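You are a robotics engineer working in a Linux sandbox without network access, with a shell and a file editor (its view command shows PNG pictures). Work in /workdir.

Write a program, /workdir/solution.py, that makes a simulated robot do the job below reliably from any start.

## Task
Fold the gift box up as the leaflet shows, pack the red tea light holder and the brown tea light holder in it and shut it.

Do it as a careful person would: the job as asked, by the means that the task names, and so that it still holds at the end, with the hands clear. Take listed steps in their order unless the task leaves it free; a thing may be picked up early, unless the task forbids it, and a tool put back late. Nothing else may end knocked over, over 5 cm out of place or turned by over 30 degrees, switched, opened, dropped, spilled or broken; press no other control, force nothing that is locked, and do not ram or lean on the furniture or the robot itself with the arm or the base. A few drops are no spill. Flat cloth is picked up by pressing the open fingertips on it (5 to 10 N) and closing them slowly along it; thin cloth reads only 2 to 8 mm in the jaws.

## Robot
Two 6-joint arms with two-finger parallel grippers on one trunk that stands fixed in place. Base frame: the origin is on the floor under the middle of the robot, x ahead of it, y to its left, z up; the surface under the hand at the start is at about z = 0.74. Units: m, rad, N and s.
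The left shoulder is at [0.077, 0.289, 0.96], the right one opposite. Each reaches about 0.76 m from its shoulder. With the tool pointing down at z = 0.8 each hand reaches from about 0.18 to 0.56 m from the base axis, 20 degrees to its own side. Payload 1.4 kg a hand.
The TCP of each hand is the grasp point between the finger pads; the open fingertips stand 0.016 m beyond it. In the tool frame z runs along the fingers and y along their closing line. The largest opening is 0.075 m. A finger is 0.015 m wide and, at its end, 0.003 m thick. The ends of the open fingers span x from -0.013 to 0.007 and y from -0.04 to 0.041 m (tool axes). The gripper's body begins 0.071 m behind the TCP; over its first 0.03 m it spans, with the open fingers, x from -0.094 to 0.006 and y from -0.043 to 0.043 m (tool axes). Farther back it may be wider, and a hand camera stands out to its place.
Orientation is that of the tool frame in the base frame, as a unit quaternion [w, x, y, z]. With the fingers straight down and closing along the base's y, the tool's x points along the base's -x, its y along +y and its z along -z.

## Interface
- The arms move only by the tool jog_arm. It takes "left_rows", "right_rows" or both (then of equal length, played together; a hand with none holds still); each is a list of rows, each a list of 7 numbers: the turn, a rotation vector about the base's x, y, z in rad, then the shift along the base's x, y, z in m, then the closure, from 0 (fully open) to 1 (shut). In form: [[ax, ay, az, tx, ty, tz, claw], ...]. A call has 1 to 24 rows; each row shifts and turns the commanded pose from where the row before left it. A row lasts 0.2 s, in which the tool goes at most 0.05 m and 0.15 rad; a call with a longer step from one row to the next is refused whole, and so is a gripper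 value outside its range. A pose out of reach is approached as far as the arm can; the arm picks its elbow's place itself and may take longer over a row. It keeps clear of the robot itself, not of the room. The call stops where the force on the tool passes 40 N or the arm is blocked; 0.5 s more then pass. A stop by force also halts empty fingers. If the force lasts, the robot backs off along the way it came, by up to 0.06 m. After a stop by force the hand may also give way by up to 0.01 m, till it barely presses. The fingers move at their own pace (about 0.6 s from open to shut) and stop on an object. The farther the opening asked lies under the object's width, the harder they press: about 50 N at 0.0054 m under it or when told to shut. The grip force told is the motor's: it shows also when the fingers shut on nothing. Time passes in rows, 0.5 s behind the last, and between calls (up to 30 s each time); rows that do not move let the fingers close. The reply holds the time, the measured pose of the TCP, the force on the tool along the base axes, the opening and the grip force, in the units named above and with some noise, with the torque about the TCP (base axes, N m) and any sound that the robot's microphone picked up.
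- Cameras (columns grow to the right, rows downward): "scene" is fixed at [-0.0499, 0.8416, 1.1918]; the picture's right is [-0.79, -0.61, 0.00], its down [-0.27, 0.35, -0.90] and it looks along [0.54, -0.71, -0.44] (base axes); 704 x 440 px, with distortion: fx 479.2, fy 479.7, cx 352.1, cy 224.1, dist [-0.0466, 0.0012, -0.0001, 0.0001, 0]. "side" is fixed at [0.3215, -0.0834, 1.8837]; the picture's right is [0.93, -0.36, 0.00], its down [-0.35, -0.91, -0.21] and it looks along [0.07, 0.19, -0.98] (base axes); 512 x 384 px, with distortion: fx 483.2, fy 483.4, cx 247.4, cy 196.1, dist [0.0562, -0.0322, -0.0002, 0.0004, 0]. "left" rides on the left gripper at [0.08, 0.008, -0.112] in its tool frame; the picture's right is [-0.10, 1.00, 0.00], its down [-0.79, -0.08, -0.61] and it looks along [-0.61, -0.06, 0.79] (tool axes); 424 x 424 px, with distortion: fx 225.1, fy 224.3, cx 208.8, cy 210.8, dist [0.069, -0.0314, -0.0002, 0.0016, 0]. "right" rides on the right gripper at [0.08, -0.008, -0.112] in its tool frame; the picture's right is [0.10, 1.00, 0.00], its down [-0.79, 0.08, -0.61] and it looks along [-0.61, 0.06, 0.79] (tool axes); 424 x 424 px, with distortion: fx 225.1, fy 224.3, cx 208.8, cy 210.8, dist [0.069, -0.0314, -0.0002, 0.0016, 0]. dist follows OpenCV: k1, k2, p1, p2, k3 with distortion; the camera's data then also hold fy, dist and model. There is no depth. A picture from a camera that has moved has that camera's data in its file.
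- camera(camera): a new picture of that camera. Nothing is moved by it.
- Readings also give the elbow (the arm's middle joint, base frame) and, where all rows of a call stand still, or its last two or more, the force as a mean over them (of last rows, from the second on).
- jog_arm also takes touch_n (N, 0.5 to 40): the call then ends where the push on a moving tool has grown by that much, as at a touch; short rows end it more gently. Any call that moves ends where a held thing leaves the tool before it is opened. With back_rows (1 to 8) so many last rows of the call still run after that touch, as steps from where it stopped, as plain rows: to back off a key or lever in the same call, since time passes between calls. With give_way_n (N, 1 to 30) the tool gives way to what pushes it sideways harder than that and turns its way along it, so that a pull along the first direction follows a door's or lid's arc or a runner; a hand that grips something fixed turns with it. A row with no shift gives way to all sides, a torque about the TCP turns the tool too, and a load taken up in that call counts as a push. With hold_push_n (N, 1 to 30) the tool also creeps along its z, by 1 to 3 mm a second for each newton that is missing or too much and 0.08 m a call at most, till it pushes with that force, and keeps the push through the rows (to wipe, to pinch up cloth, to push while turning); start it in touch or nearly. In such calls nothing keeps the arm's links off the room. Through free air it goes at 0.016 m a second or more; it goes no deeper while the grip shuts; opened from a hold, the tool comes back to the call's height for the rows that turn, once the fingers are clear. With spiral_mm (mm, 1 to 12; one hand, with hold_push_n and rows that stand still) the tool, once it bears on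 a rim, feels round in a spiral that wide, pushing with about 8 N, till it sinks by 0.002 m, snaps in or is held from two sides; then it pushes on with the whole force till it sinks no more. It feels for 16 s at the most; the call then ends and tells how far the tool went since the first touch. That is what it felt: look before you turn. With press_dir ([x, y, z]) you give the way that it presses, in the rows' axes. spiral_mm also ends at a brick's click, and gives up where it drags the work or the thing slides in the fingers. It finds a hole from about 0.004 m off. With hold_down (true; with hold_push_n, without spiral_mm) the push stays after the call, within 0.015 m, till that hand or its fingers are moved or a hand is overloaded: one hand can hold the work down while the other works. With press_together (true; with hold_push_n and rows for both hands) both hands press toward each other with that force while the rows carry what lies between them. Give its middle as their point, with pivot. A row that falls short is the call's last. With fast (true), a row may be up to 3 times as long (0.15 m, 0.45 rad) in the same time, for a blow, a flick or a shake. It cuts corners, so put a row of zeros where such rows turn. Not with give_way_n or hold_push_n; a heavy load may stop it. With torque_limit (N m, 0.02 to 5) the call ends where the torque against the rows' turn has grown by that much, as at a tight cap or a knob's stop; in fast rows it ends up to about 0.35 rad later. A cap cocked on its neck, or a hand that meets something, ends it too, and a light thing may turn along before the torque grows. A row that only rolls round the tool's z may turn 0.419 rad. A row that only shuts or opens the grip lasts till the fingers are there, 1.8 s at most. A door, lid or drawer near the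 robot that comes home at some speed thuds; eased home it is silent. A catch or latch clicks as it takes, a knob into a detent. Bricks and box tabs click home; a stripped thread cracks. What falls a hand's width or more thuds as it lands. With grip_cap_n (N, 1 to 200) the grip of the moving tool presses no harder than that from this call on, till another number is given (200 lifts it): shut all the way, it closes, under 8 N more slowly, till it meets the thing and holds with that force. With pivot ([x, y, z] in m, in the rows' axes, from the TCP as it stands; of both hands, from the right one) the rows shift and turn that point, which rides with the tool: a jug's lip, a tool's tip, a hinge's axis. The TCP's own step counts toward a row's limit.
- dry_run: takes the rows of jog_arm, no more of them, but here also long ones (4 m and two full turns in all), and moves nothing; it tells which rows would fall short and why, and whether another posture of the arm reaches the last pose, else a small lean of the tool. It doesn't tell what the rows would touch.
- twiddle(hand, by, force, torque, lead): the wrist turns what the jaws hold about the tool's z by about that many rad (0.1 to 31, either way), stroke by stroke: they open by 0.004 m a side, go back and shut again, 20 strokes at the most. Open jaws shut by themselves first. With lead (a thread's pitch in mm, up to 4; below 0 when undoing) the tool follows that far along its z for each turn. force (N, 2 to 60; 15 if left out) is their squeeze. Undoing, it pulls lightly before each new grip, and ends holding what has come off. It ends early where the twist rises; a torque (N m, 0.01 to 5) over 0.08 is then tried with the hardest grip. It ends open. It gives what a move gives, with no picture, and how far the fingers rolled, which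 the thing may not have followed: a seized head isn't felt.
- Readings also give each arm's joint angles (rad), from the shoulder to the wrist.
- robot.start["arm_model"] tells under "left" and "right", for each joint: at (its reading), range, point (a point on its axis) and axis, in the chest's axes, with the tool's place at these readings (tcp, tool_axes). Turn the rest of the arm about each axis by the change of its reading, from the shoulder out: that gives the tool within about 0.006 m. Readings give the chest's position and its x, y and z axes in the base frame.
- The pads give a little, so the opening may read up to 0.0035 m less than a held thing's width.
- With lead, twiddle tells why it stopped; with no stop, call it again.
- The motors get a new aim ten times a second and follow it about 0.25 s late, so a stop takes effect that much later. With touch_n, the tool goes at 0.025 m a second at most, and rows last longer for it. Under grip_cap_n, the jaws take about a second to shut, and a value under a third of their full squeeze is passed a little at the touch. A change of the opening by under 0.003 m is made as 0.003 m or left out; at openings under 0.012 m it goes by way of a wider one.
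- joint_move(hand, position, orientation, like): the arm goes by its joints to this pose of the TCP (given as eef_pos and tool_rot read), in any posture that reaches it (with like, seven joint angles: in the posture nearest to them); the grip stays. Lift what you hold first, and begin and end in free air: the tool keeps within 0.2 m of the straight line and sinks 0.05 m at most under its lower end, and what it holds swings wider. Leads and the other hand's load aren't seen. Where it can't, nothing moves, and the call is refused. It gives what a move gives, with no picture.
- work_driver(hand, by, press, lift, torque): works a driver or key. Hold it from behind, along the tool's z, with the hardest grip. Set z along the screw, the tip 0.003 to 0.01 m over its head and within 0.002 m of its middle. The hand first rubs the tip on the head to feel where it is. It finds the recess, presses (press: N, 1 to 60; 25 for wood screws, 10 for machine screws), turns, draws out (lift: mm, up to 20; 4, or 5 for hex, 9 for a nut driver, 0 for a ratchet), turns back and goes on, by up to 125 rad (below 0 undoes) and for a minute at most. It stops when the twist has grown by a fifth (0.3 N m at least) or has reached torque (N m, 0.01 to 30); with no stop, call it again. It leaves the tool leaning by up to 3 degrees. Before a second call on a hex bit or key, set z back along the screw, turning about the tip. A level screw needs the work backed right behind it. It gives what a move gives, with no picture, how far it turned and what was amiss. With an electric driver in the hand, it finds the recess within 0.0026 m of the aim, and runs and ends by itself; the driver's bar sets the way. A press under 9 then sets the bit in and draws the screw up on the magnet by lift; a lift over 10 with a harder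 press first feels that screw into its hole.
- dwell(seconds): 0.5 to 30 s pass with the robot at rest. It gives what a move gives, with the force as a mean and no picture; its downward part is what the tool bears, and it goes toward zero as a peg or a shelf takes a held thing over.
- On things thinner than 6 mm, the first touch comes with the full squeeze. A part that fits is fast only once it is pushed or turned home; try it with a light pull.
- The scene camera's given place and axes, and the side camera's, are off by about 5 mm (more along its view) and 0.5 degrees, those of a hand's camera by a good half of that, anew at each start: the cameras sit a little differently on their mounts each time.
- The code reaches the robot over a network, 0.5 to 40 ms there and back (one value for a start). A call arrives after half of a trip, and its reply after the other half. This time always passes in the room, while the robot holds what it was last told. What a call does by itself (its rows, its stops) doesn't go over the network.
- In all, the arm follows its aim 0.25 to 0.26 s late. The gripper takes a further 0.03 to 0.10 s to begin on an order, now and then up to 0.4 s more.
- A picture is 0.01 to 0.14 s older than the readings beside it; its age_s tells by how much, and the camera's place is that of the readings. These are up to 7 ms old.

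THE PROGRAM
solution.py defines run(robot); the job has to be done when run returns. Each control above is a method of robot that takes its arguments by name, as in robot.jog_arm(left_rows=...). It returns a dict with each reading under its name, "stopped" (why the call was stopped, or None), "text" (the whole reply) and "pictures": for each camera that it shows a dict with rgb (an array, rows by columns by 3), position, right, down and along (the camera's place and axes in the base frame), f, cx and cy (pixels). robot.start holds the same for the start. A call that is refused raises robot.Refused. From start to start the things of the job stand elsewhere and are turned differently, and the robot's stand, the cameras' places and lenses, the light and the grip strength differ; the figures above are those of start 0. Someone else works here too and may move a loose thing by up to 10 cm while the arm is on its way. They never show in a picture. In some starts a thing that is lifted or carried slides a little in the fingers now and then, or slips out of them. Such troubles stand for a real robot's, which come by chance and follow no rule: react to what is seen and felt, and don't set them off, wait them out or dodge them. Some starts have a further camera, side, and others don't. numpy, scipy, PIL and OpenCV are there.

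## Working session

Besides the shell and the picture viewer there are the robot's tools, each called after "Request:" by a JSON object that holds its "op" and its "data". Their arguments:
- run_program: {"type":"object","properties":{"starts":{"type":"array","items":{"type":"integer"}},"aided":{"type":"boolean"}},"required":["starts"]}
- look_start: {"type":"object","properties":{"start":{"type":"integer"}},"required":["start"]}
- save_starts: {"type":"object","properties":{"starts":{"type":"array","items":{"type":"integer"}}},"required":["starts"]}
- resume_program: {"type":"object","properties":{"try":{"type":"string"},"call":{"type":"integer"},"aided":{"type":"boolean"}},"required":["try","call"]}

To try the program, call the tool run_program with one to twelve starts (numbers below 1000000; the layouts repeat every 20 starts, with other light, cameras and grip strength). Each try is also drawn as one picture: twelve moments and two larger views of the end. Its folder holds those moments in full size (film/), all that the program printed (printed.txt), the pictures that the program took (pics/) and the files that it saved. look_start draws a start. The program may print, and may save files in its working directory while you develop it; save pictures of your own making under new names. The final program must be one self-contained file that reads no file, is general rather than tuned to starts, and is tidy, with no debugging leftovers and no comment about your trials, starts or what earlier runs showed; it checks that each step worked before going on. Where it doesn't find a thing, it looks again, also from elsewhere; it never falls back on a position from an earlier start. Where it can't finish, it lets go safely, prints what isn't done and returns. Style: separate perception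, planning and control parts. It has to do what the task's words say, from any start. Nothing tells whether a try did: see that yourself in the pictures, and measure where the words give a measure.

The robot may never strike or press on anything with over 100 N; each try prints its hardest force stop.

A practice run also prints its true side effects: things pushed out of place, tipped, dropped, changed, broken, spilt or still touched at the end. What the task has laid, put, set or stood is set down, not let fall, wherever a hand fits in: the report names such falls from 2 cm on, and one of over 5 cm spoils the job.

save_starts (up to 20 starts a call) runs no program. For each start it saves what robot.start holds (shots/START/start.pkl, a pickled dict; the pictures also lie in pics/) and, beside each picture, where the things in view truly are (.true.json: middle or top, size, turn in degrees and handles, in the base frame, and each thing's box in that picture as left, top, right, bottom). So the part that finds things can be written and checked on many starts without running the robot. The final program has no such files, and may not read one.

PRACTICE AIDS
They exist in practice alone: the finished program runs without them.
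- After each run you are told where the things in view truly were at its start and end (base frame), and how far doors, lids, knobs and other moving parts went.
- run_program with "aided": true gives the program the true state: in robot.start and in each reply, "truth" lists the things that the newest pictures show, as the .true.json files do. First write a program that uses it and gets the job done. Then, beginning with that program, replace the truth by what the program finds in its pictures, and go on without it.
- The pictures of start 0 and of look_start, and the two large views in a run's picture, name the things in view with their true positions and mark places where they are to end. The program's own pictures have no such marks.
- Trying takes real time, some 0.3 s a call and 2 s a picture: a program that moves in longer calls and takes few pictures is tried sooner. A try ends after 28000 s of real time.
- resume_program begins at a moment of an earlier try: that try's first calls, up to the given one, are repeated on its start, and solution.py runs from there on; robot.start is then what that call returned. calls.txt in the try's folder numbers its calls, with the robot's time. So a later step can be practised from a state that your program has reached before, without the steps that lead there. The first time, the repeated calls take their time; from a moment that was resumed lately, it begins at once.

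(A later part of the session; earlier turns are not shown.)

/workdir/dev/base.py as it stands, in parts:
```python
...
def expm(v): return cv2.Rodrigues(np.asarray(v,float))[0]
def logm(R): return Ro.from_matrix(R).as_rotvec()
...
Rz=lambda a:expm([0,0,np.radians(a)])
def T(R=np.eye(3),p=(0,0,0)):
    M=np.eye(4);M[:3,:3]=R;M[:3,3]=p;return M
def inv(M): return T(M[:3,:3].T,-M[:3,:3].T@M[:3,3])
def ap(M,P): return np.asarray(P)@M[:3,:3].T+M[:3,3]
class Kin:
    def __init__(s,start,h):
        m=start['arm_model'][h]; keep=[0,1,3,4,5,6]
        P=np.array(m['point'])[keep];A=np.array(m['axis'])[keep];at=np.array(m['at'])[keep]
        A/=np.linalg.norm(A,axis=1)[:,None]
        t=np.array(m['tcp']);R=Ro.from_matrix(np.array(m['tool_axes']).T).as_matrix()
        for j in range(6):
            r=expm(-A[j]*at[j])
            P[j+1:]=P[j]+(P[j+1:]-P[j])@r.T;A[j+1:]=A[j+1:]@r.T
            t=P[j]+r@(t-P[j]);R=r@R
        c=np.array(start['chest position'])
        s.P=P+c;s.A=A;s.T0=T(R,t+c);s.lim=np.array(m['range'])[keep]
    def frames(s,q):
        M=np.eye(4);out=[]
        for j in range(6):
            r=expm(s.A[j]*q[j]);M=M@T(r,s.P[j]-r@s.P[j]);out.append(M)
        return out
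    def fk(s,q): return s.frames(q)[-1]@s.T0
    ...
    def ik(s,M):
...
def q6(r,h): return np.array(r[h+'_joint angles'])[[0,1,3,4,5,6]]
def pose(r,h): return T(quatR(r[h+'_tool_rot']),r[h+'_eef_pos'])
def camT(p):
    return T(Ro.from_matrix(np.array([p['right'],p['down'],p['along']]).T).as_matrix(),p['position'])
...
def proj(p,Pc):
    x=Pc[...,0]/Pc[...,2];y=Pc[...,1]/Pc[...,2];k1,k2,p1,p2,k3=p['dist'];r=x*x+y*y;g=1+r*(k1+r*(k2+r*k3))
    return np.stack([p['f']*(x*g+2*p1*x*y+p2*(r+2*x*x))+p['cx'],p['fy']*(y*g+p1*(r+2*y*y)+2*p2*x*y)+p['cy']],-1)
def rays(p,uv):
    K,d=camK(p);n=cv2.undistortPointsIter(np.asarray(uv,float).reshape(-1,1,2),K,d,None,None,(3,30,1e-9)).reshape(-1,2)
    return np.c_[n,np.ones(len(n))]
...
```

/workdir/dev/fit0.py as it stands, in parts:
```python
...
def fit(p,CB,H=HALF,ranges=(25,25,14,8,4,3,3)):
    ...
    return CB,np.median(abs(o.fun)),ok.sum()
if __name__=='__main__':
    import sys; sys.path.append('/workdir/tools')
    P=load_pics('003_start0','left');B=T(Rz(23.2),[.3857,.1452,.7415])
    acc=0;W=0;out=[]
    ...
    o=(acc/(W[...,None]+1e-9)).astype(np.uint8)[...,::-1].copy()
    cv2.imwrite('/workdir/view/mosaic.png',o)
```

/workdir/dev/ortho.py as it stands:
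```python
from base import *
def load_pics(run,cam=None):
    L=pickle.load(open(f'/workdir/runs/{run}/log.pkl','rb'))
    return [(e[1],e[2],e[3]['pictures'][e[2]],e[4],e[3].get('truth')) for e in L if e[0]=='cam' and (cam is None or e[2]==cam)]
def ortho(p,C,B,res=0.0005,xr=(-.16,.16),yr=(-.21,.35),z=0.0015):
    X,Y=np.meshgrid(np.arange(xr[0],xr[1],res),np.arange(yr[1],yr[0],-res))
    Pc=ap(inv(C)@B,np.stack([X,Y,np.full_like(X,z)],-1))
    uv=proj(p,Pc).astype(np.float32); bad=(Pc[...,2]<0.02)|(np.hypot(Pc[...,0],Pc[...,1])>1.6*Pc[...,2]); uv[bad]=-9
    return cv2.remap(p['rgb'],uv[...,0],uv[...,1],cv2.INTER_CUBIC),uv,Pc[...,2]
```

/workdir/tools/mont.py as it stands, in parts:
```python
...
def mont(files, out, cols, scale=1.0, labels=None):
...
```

View /workdir/view/a.png

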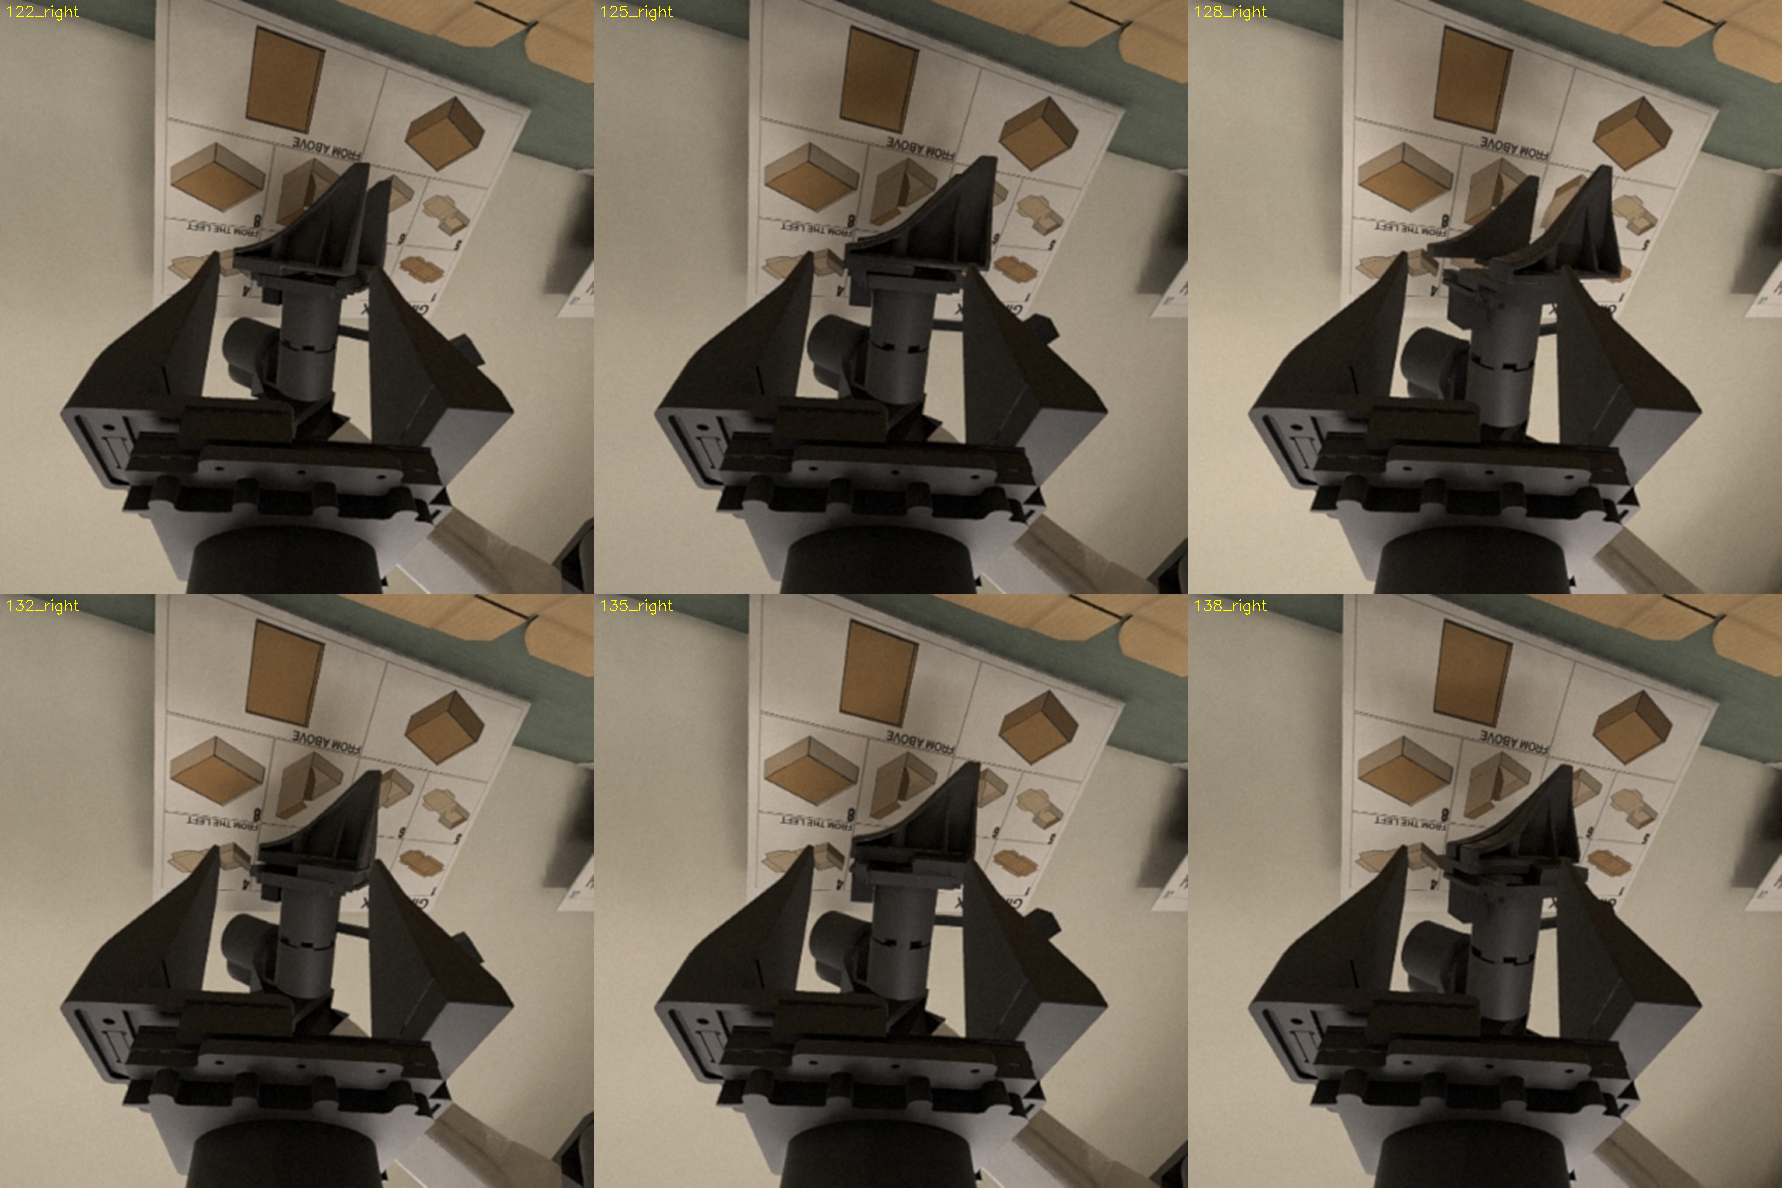

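```bash
cd /workdir; cat > dev/ba.py <<'E'
from fit0 import *
from scipy.sparse import lil_matrix
V=dict(a=(0,-181),b=(31,-181),c=(33,-184),d=(65,-184),e=(67,-181),f=(82,-181),g=(84.5,-130),h=(90.5,-137),i=(124,-137),j=(134,-118),k=(134,-78.3),k2=(135,-78.3),l2=(135,78.3),l=(133.5,78.3),m=(133.5,114),n=(124,133),o=(89,133),p=(93,136),q=(105,149),r=(114,163),s=(120.5,179),t=(120.5,261),u=(82.5,276),v=(78,283),w=(67,320.5),x=(0,320.5),
 s1=(88.8,-80),s2=(88.8,-128),s3=(88,81),s4=(88,129),s5=(31,-73),s6=(66,-73))
E_=[('a','b'),('c','d'),('e','f'),('f','g'),('h','i'),('i','j'),('j','k'),('k2','l2'),('l','m'),('m','n'),('n','o'),('p','q'),('q','r'),('r','s'),('s','t'),('t','u'),('v','w'),('w','x')]
RID=[('s1','s2'),('s3','s4'),('s5','s6')]
CRE=[((86.5,-70),(86.5,70)),((0,81.8),(78,81.8)),((0,129.7),(76,129.7)),((0,282.2),(70,282.2)),((82.5,145),(82.5,268)),((94,78.3),(128,78.3)),((94,-78.3),(128,-78.3)),((0,-81.8),(26,-81.8))]
keys=list(V);X0=np.array([V[k] for k in keys],float)
S=[]
for kind,L in((0,E_),(1,RID)):
  for a,b in L:
    ia,ib=keys.index(a),keys.index(b);ln=np.linalg.norm(X0[ia]-X0[ib])
    for s in np.arange(2.5,ln-2,2.5):
        for m in(1,-1):S.append((kind,ia,ib,s/ln,m))
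nfree=len(X0)
for a,b in CRE:
    X0=np.vstack([X0,a,b]);ln=np.linalg.norm(X0[-1]-X0[-2])
    for s in np.arange(0,ln,3):
        for m in(1,-1):S.append((2,len(X0)-2,len(X0)-1,s/ln,m))
S=np.array(S);kind=S[:,0].astype(int);ia=S[:,1].astype(int);ib=S[:,2].astype(int)
def pts(X):
    q=X[ia]+(X[ib]-X[ia])*S[:,3:4];t=X[ib]-X[ia];t/=np.linalg.norm(t,axis=1)[:,None]
    return np.c_[q[:,0]*S[:,4],q[:,1],np.full(len(q),1.5)]/1000,np.c_[t[:,1]*S[:,4],-t[:,0],0*t[:,0]]
def match(p,CB,X,rg):
    im=p['rgb'].astype(np.float32);f=cv2.GaussianBlur(im[...,0]-im[...,2],(0,0),.8);lum=cv2.GaussianBlur(np.log(im[...,0]+5),(0,0),1.2)
    dark=cv2.dilate(cv2.morphologyEx(((im.max(2)<70)*(f<12)).astype(np.uint8),cv2.MORPH_OPEN,np.ones((5,5))),np.ones((11,11),np.uint8))
    P,N=pts(X);Pc=ap(CB,P);uv=proj(p,Pc);t=proj(p,ap(CB,P+np.cross(N,[0,0,1])*.001))-uv;n=np.c_[-t[:,1],t[:,0]];n/=np.linalg.norm(n,axis=1)[:,None]
    sc=((proj(p,ap(CB,P+N*.001))-uv)*n).sum(1);n*=np.sign(sc)[:,None]
    s=np.arange(-rg-4,rg+4.1,.5);Q=uv[:,None]+n[:,None]*s[None,:,None]
    sm=lambda I,o=1,cv=np.nan:np.mean([map_coordinates(I,[Q[...,1]+k*n[:,0:1],Q[...,0]-k*n[:,1:2]],order=o,cval=cv) for k in(-1,0,1)],0)
    v=sm(f);l=sm(lum);dk=sm(dark.astype(float),0,1)
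    g=np.where(kind[:,None]==0,(v[:,6:-10]-v[:,10:-6])/14,(l[:,:-16]+l[:,16:]-2*l[:,8:-8])/np.where(kind==1,.2,.06)[:,None])
    g=np.nan_to_num(g)*(dk[:,8:-8]==0);k=g[:,1:-1].argmax(1)+1;i=np.arange(len(k))
    a,b,c=g[i,k-1],g[i,k],g[i,k+1];off=s[8:-8][k]+.5*np.clip((a-c)/(2*(a-2*b+c)-1e-9),-1,1)
    ok=(b>1)&(Pc[:,2]>.03)&(np.hypot(Pc[:,0],Pc[:,1])<1.3*Pc[:,2])&(a>0)&(c>0)&(b>=a)&(b>=c)&(abs(sc)>.45)
    # edges whose side face is seen: the silhouette is the lower edge
    eye=inv(CB)[:3,3];low=((eye-P)*N).sum(1)>0
    return np.where(ok)[0],(uv+n*off[:,None])[ok],n[ok],low[ok]&(kind[ok]==0)
if __name__=='__main__':
    views=[]
    for run,B,nmax in(('003_start0',T(Rz(23.2),[.3857,.1452,.7415]),33),('004_start19',T(Rz(4.8),[.3462,.0268,.7415]),92)):
        for n,c,p,r,tr in load_pics(run):
            if n>nmax or c not in('left','right'):continue
            CB,e,m=fit(p,inv(camT(p))@B)
            if e<.55 and m>130 and np.linalg.norm((B@inv(CB))[:3,3]-p['position'])<.03: views.append([run,n,c,p,r,B,CB])
    print(len(views));X=X0.copy();zl=0.
    for rg in(4,3,2.5,2.5):
        Ms=[match(v[3],v[6],X,rg) for v in views];nv=len(views)
        def res(x):
            XX=X.copy();XX[:nfree]+=x[:2*nfree].reshape(-1,2);P,N=pts(XX);out=[]
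            for k,(v,(idx,tg,n,low)) in enumerate(zip(views,Ms)):
                y=x[2*nfree+1+6*k:][:6];Pi=P[idx].copy();Pi[low,2]-=(zl+x[2*nfree])/1000
                out.append(((proj(v[3],ap(T(expm(y[:3]/1000),y[3:]/1000)@v[6],Pi))-tg)*n).sum(1)*np.where(kind[idx]==2,.6,1))
            return np.concatenate(out+[(XX-X0)[:nfree].ravel()*.3])
        m=sum(len(a[0]) for a in Ms);sp=lil_matrix((m+2*nfree,2*nfree+1+6*nv),dtype=int);o=0;sp[:,:2*nfree+1]=1
        for k,a in enumerate(Ms):sp[o:o+len(a[0]),2*nfree+1+6*k:2*nfree+7+6*k]=1;o+=len(a[0])
        o=least_squares(res,np.zeros(sp.shape[1]),jac_sparsity=sp,loss='soft_l1',f_scale=.3,max_nfev=12,x_scale='jac',diff_step=None)
        X[:nfree]+=o.x[:2*nfree].reshape(-1,2);zl+=o.x[2*nfree]
        for k,v in enumerate(views):y=o.x[2*nfree+1+6*k:][:6];v[6]=T(expm(y[:3]/1000),y[3:]/1000)@v[6]
        kk=np.concatenate([kind[a[0]] for a in Ms]);print(rg,m,zl,[np.median(abs(o.fun[:m][kk==j])).round(2) for j in range(3)])
    print({k:tuple(float(a) for a in X[i].round(1)) for i,k in enumerate(keys)})
    pickle.dump(views,open('views.pkl','wb'))
    acc=0;W=0
    for run,n,c,p,r,B,CB in views:
        o,uv,z=ortho(p,B@inv(CB),B,res=.0003333);fing=((o.max(2)<85)&(o[...,0].astype(int)-o[...,2]<12)).astype(np.uint8)
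        fing=cv2.dilate(cv2.morphologyEx(fing,cv2.MORPH_OPEN,np.ones((19,19),np.uint8)),np.ones((41,41),np.uint8))
        w=(uv.min(2)>3)*(uv.max(2)<420)*(uv[...,1]<240)*(1-fing)/z**6
        acc=acc+o*w[...,None];W=W+w
    cv2.imwrite('/workdir/view/mosaic.png',(acc/(W[...,None]+1e-9)).astype(np.uint8)[...,::-1])
E
cd dev; time python3 ba.py
```

```text
44
4 18864 0.3056431971726555 [np.float64(0.09), np.float64(0.08), np.float64(0.19)]
3 19528 0.348240538280499 [np.float64(0.09), np.float64(0.09), np.float64(0.19)]
2.5 19518 0.32784933338458616 [np.float64(0.08), np.float64(0.09), np.float64(0.19)]
2.5 19517 0.3278928181289619 [np.float64(0.08), np.float64(0.09), np.float64(0.19)]
{'a': (-0.0, -183.3), 'b': (31.0, -183.4), 'c': (33.0, -186.3), 'd': (65.0, -186.3), 'e': (67.0, -183.4), 'f': (81.1, -183.2), 'g': (84.2, -130.0), 'h': (90.5, -139.1), 'i': (122.6, -139.0), 'j': (132.7, -119.0), 'k': (132.7, -78.3), 'k2': (134.6, -78.3), 'l2': (134.7, 78.3), 'l': (132.8, 78.3), 'm': (132.9, 113.3), 'n': (122.8, 133.4), 'o': (89.0, 133.3), 'p': (91.9, 137.7), 'q': (103.4, 147.3), 'r': (113.5, 161.9), 's': (122.4, 179.4), 't': (122.4, 260.1), 'u': (82.5, 276.0), 'v': (77.7, 282.9), 'w': (65.9, 322.2), 'x': (-0.0, 322.2), 's1': (88.6, -80.0), 's2': (89.0, -128.0), 's3': (88.3, 81.0), 's4': (88.4, 129.0), 's5': (31.0, -75.8), 's6': (66.0, -75.7)}
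real	0m37.529s
user	0m42.909s
sys	0m1.557s
```

View /workdir/view/mosaic.png

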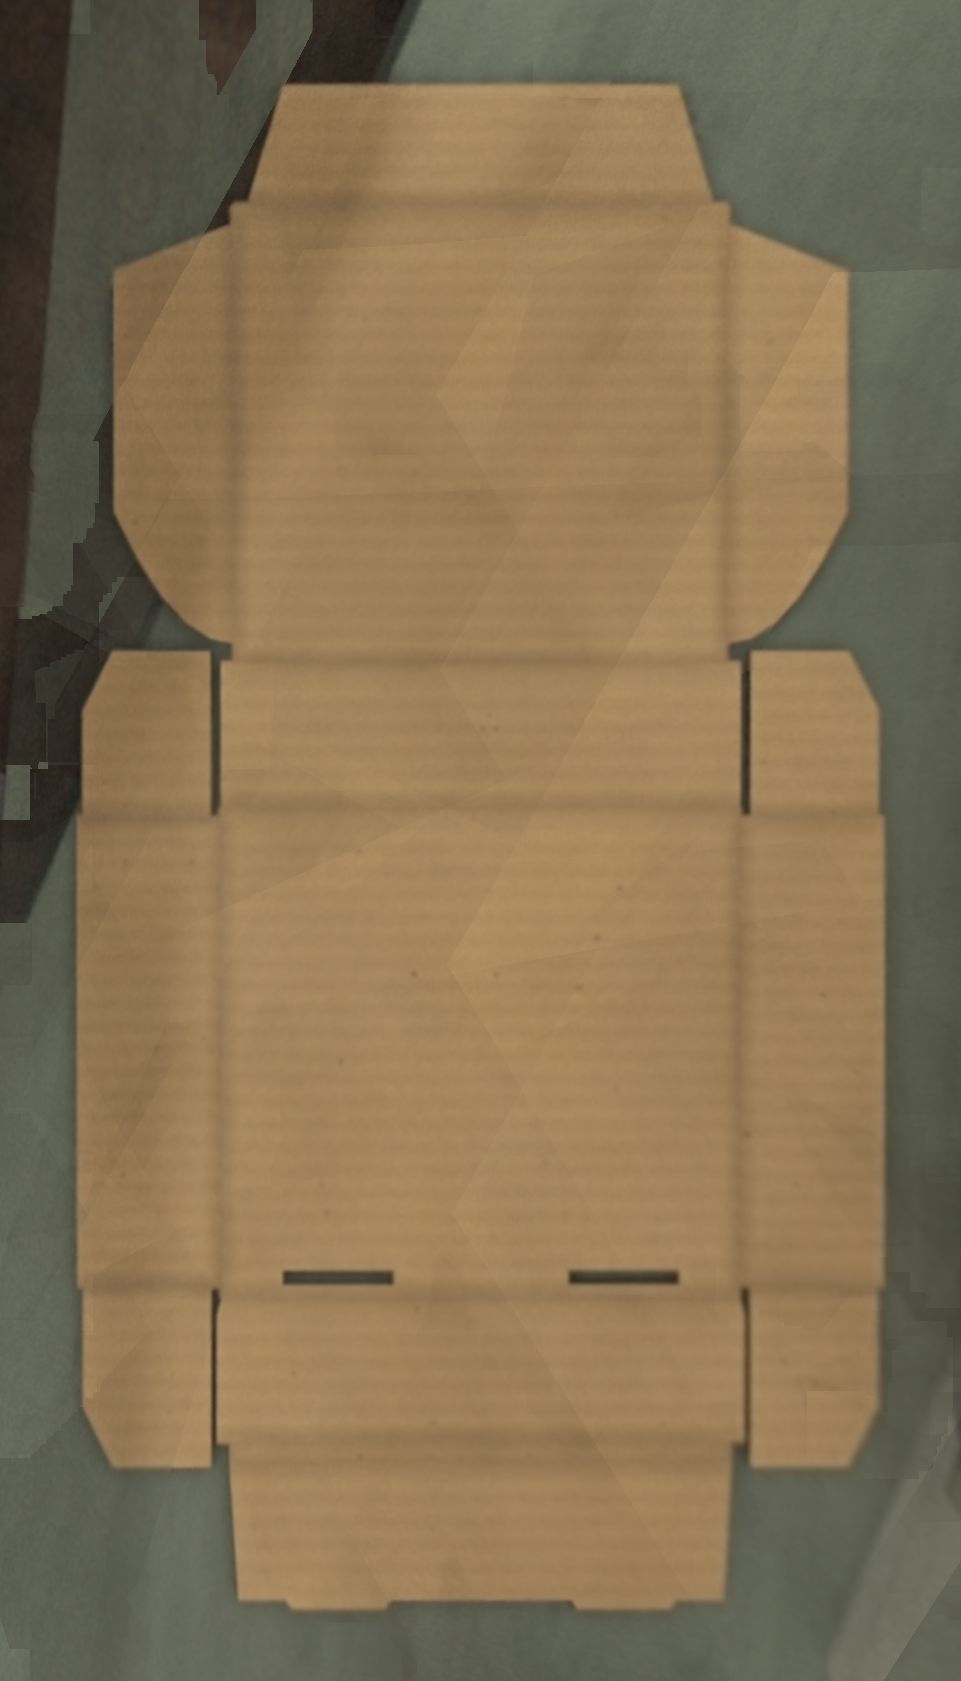

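```bash
cd /workdir/dev; cat > armerr.py <<'E'
from base import *
from scipy.optimize import least_squares
views=pickle.load(open('views.pkl','rb'))
st=pickle.load(open('/workdir/shots/0/start.pkl','rb'))
def grav(K,q):
    F=K.frames(q);m=[0.15,1.47,.98,.47,.40,.70]
    com=[K.P[0],(K.P[1]+K.P[2])/2,(K.P[2]+K.P[3])/2,(K.P[3]+K.P[4])/2,K.P[5],ap(K.T0,[-.04,0,-.09])]
    tau=np.zeros(6)
    for j in range(6):
        a=F[j][:3,:3]@K.A[j];o=ap(F[j],K.P[j])
        for k in range(j,6): tau[j]+=a@np.cross(ap(F[k],com[k])-o,[0,0,-9.81*m[k]])
    return tau
for run,h in(('003_start0','left'),('004_start19','left'),('004_start19','right')):
    vs=[v for v in views if v[0]==run and v[2]==h];K=Kin(st,h)
    L=pickle.load(open(f'/workdir/runs/{run}/log.pkl','rb'))
    qs=[K.ik(pose(v[4],h)) for v in vs];G=[grav(K,q) for q in qs]
    prev=[]
    for v in vs:
        js=[e for e in L if e[0]=='jog' and e[1]<v[1]];prev.append(q6(js[-2][3],h) if len(js)>1 else q6(js[-1][3],h))
    sg=[np.sign(q-p)*(abs(q-p)>.02) for q,p in zip(qs,prev)]
    for mode in(0,1,2):
        def res(x):
            out=[]
            for v,q,g,s in zip(vs,qs,G,sg):
                mt=inv(pose(v[4],h))@camT(v[3])@T(expm(x[6:9]),x[9:12])
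                C=K.fk(q+x[:6]+x[12:18]*g*(mode>0)+x[18:24]*s*(mode>1))@mt
                Ct=v[5]@T(Rz(x[24]),[x[25],x[26],0])@inv(v[6]);Mt=Ct@inv(mt);M=C@inv(mt)
                out+=list((Mt[:3,3]-M[:3,3])*1000)+list(np.degrees(logm(Mt[:3,:3]@M[:3,:3].T))*3)
            return np.r_[out,x[:6]/.05,x[6:9]/.006,x[9:12]/.003,x[12:18]/.02,x[18:24]/.01,x[24]/.3,x[25:27]/.0005]
        o=least_squares(res,np.zeros(27));r=o.fun[:6*len(vs)].reshape(-1,6)
        print(run,h,len(vs),mode,'rms mm',r[:,:3].std(0).round(2),'deg',(r[:,3:].std(0)/3).round(2))
        if mode: print('   off',np.degrees(o.x[:6]).round(2),'mount',np.degrees(o.x[6:9]).round(2),(o.x[9:12]*1000).round(1),'sag',np.degrees(o.x[12:18]).round(2),'back',np.degrees(o.x[18:24]).round(2))
print(np.mean(G,0),np.std(G,0))
E
python3 armerr.py; python3 - <<'E'
import sys; sys.path[:0]=['/workdir/dev','/workdir/tools']
from ortho import *; from mont import mont
P=load_pics('004_start19')
R=[p for p in P if p[1]=='right'][-6:]
ims=[]
for k,yy in((1,-.0395),(4,-.002)):
    n,c,p,r,tr=R[k]
    M=pose(r,'left')@T(np.array([[1,0,0],[0,0,1],[0,-1,0.]]),[0,yy,0])
    o=ortho(p,camT(p),M,res=.00025,xr=(-.13,.11),yr=(-.05,.2),z=0)[0][...,::-1].astype(float)
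    o=(255*(o/255)**.55).astype(np.uint8)
    for x in range(-120,111,20): cv2.line(o,((x+130)*4,0),((x+130)*4,1000),(255,0,0) if x else (0,0,255),1)
    for y in range(-40,200,20): cv2.line(o,(0,(200-y)*4),(1000,(200-y)*4),(255,0,0) if y else (0,0,255),1)
    ims.append(o)
mont(ims,'/workdir/view/a.png',2,.85)
E
```

```text
003_start0 left 15 0 rms mm [1.44 2.8  0.61] deg [0.22 0.34 0.16]
003_start0 left 15 1 rms mm [1.31 2.64 0.5 ] deg [0.2  0.33 0.16]
   off [-0.14 -0.23  2.05  2.54  1.06  0.27] mount [0.07 0.21 0.29] [-3.2  1.6  4.4] sag [-0.    0.05 -0.48  1.49 -3.05 -0.  ] back [ 0.  0. -0.  0. -0. -0.]
003_start0 left 15 2 rms mm [1.25 2.19 0.55] deg [0.22 0.36 0.22]
   off [-0.23  0.34  1.6   2.45  0.91  0.08] mount [0.1  0.3  0.37] [-3.1  1.9  3.6] sag [-0.    0.02 -0.44  1.33 -2.25 -0.  ] back [-0.37  0.02  0.04 -0.04 -0.03 -0.17]
004_start19 left 18 0 rms mm [0.72 0.94 0.87] deg [0.14 0.23 0.16]
004_start19 left 18 1 rms mm [0.6  0.85 0.45] deg [0.16 0.16 0.15]
   off [-0.14 -1.96  1.09 -2.13 -1.28  0.89] mount [-0.28  0.04 -0.1 ] [ 3.3  2.5 -2.9] sag [0.   0.11 0.11 0.4  1.13 0.07] back [ 0. -0. -0. -0. -0. -0.]
004_start19 left 18 2 rms mm [0.59 0.84 0.44] deg [0.17 0.16 0.14]
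   off [-0.15 -2.    1.2  -2.11 -1.28  0.86] mount [-0.29  0.04 -0.1 ] [ 3.3  2.4 -2.9] sag [-0.    0.11  0.09  0.42  1.08  0.07] back [ 0.03 -0.02 -0.02  0.02  0.   -0.11]
004_start19 right 11 0 rms mm [1.72 2.67 2.02] deg [0.36 0.29 0.14]
004_start19 right 11 1 rms mm [1.39 2.48 1.22] deg [0.53 0.35 0.16]
   off [-2.73  4.51 -5.9   7.64 -0.47  1.29] mount [-0.28 -0.32 -0.31] [ 2.4 -1.1 -5. ] sag [-0.   -0.18  0.44  0.36 -1.74 -0.01] back [-0. -0.  0. -0.  0.  0.]
004_start19 right 11 2 rms mm [1.38 1.98 1.12] deg [0.44 0.33 0.13]
   off [-2.83  4.78 -6.48  7.31 -0.49  1.32] mount [-0.26 -0.36 -0.34] [ 2.3 -0.3 -6.6] sag [ 0.   -0.19  0.6  -0.02 -1.59  0.03] back [-0.28 -0.09 -0.06 -0.04 -0.22 -0.18]
[ 0.     10.1406  5.0341  0.1006  0.0306 -0.0002] [0.     1.7539 0.2604 0.2596 0.0929 0.0033]
```

View /workdir/view/a.png

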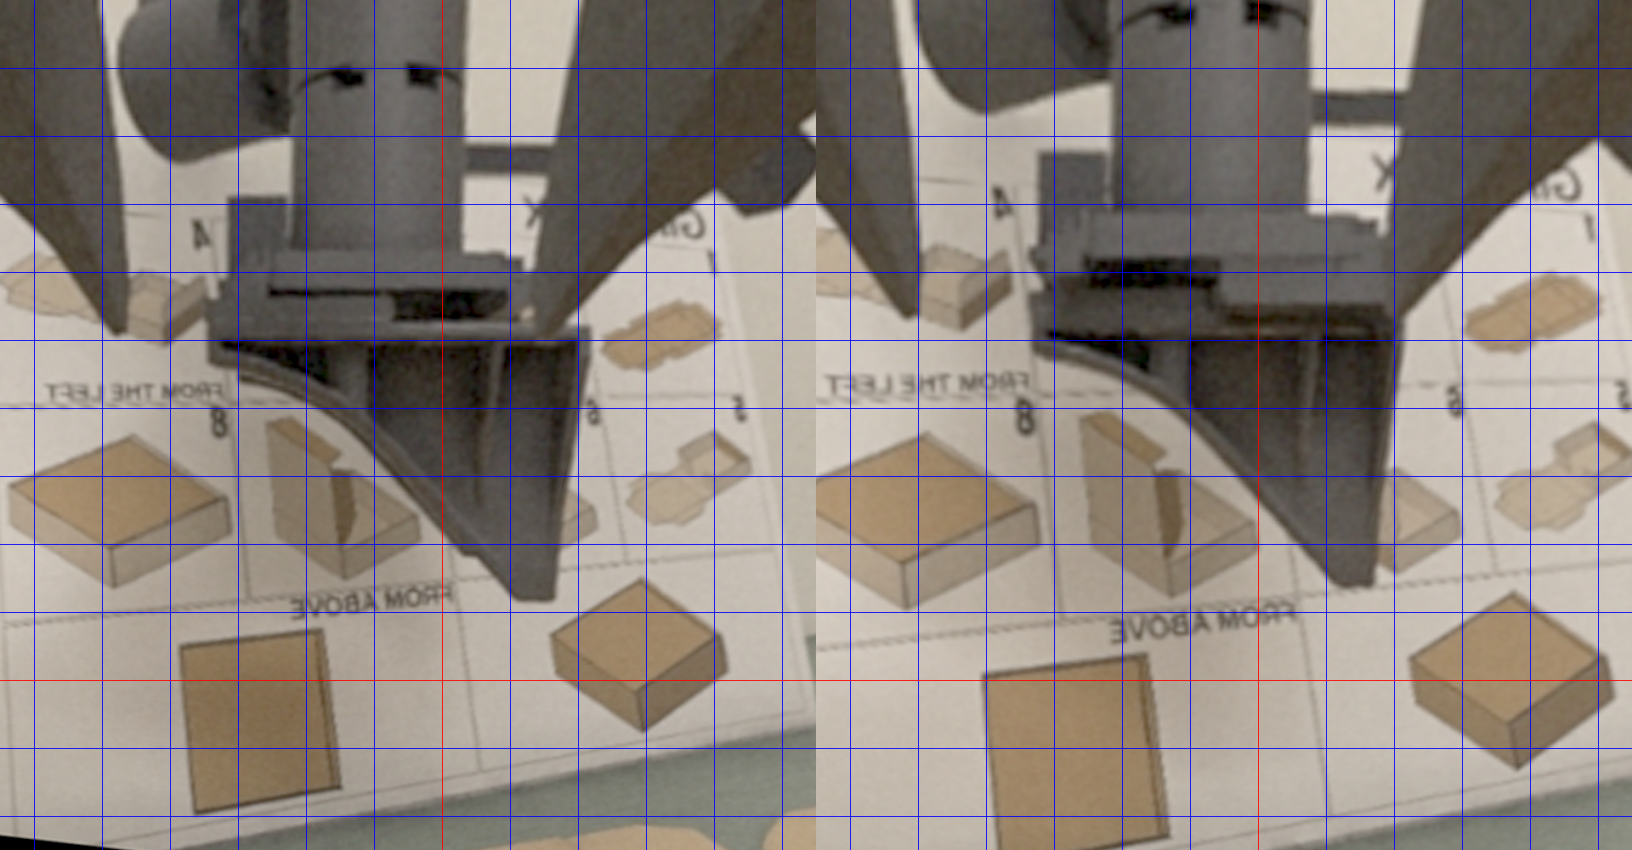

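```bash
cd /workdir; python3 - <<'E'
import sys; sys.path[:0]=['/workdir/dev','/workdir/tools']
from ortho import *; from mont import mont
P=load_pics('004_start19','left');P2=load_pics('003_start0','left')
def show(p,r,h,box,pts):
    x0,y0,x1,y1=box;k=6
    im=cv2.resize((255*(p['rgb'][y0:y1,x0:x1,::-1]/255)**.6).astype(np.uint8),None,fx=k,fy=k,interpolation=cv2.INTER_CUBIC)
    for q in proj(p,ap(inv(camT(p))@pose(r,h),np.array(pts))): cv2.circle(im,(int((q[0]-x0+.5)*k),int((q[1]-y0+.5)*k)),3,(0,0,255),-1)
    return im
a=show(P[3][2],P[3][3],'left',(90,165,340,255),[[x,y,z] for x,z in((.005,.016),(-.005,.016),(.005,0),(.005,-.02)) for y in(-.0375,.0375)])
b=show(P2[-1][2],P2[-1][3],'left',(90,165,340,285),[[x,0,z] for x,z in((.005,.016),(-.005,.016),(.005,0),(.005,-.02))])
mont([a,b],'/workdir/view/a.png',1,.8)
for s in range(6):
    d=pickle.load(open(f'shots/{s}/start.pkl','rb'))
    for h in('left','right'): print((inv(pose(d,h))@camT(d['pictures'][h]))[:3].ravel(),[d['pictures'][h][k] for k in('f','fy','cx','cy')]) if s<2 else None
E
```

```text
[-0.0961 -0.7861 -0.6105  0.0804  0.9954 -0.0749 -0.0603  0.0078  0.0017 -0.6135  0.7897 -0.111 ] [225.1, 224.3, 208.8, 210.8]
[ 0.0979 -0.7867 -0.6095  0.0798  0.9952  0.0789  0.058  -0.007   0.0024 -0.6123  0.7906 -0.1109] [225.1, 224.3, 208.8, 210.8]
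[-0.0972 -0.7879 -0.6081  0.0797  0.9953 -0.0777 -0.0584  0.0079 -0.0012 -0.6109  0.7917 -0.1111] [225.1, 224.3, 208.8, 210.8]
[ 0.0975 -0.787  -0.6092  0.0805  0.9952  0.0762  0.0609 -0.0081 -0.0015 -0.6123  0.7907 -0.111 ] [225.1, 224.3, 208.8, 210.8]
```

View /workdir/view/a.png

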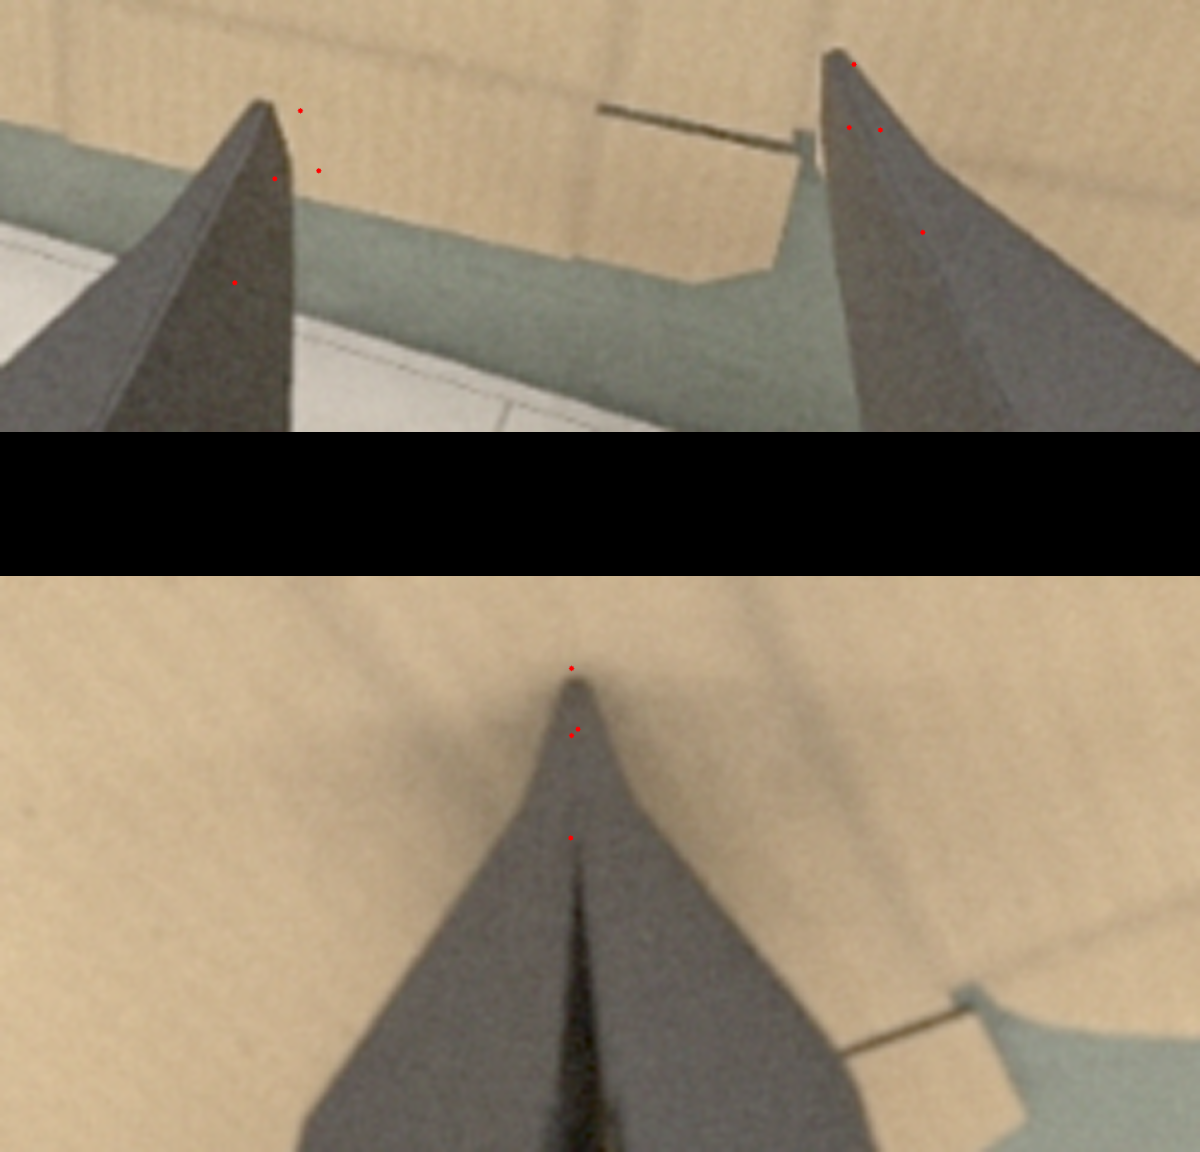

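```bash
cd /workdir/dev; cat > tips.py <<'E'
from base import *
from scipy.optimize import least_squares
def find_tips(p,Tc,w=0.075):
    """apex pixel of each open finger"""
    im=p['rgb'].astype(np.float32);g=cv2.GaussianBlur(im.max(2),(0,0),.7);out=[]
    for sy in(-1,1):
        e=proj(p,ap(inv(Tc),np.array([[.004,sy*(w/2+.001),.016],[.002,sy*(w/2+.002),-.005]])));c=e[0];d=e[0]-e[1];d/=np.linalg.norm(d)
        x0,y0=int(c[0])-22,int(c[1])-20;k=4
        sub=cv2.resize(g[y0:y0+50,x0:x0+44],None,fx=k,fy=k,interpolation=cv2.INTER_CUBIC)
        th,m=cv2.threshold(sub.astype(np.uint8),0,1,cv2.THRESH_BINARY_INV+cv2.THRESH_OTSU)
        dk=np.median(sub[m>0]);m=(sub<min(th,dk+.5*(np.percentile(sub[m==0],20)-dk))).astype(np.uint8)
        n,lab,stt,_=cv2.connectedComponentsWithStats(m);l=np.bincount(lab[-1][lab[-1]>0]).argmax()
        ys,xs=np.nonzero(lab==l);q=np.c_[(xs+.5)/k-.5+x0,(ys+.5)/k-.5+y0];s=q@d;top=q[s>s.max()-1.5]
        a=top.mean(0);out.append(a+d*(s.max()-a@d))
    return np.array(out)
if __name__=='__main__':
    D=[]
    for s in range(20):
        d=pickle.load(open(f'/workdir/shots/{s}/start.pkl','rb'))
        for h in('left','right'):
            p=d['pictures'][h];Tc=inv(pose(d,h))@camT(p);uv=find_tips(p,Tc);r=rays(p,uv)@Tc[:3,:3].T
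            def res(x):
                P=np.array([[x[0],x[1]-.0385,x[2]],[x[0],x[1]+.0385,x[2]]]);return (proj(p,ap(inv(Tc),P))-uv).ravel()
            o=least_squares(res,[0,0,0.016]);D.append(np.r_[o.x*1000,np.abs(o.fun).max()])
    D=np.array(D);print(D.round(1).reshape(20,8));ok=D[:,3]<1.5;print(np.median(D[ok],0),D[ok].std(0))
E
python3 tips.py
```

```text
[[  3.8   0.6  14.4   0.4   7.2  -1.9  12.2   0.1]
 [-10.1   4.9  51.    3.5   4.6   2.8  23.1   5.4]
 [ 10.3  -0.6  15.    2.8   4.3   1.1  16.8   0. ]
 [  8.9   1.   16.1   0.2   5.7  -0.7  19.5   0.6]
 [-19.7  -3.   97.7   1.5  -9.7   8.9  45.    2.5]
 [  2.8  -4.2  20.    0.4 -14.2  -5.5  61.5  10. ]
 [  5.2   1.8  19.7   0.1   6.6   0.8  16.4   0.2]
 [ 28.5   0.3  -3.6   2.2 -11.6  -6.6  53.3   7. ]
 [  4.2  -0.2  13.3   0.2   4.2   0.1  18.7   0.2]
 [ -5.8   6.   48.   10.6   5.2  -2.7  17.5   0.3]
 [-21.   -3.3 100.4   1.5   8.   -2.3  12.8   0. ]
 [  6.3   1.8  12.8   0.1   4.5  -2.   15.3   0.4]
 [  3.9  -1.5  18.7   0.2  17.3  -5.3   6.7   8.1]
 [  5.1  -1.   12.3   0.1   7.5  -1.7  13.4   0.2]
 [  6.5  -0.1  15.5   0.2   1.6   1.6  19.9   0.1]
 [  8.2  -0.7  13.3   0.2  -5.5  -9.9  45.1  10.7]
 [  0.3  -4.1  33.3   8.5   6.5  -1.6  15.8   0.1]
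 [  5.2  -0.2  18.8   0.1   8.3   0.6  14.7   0.3]
 [  9.1   1.1  14.5   0.1   4.    2.2  19.4   0.1]
 [  6.3  -3.8  17.2   0.3 -12.8  -5.7  61.2   8.6]]
[ 5.4383 -0.2378 15.9666  0.1841] [1.8777 1.694  2.5838 0.136 ]
```

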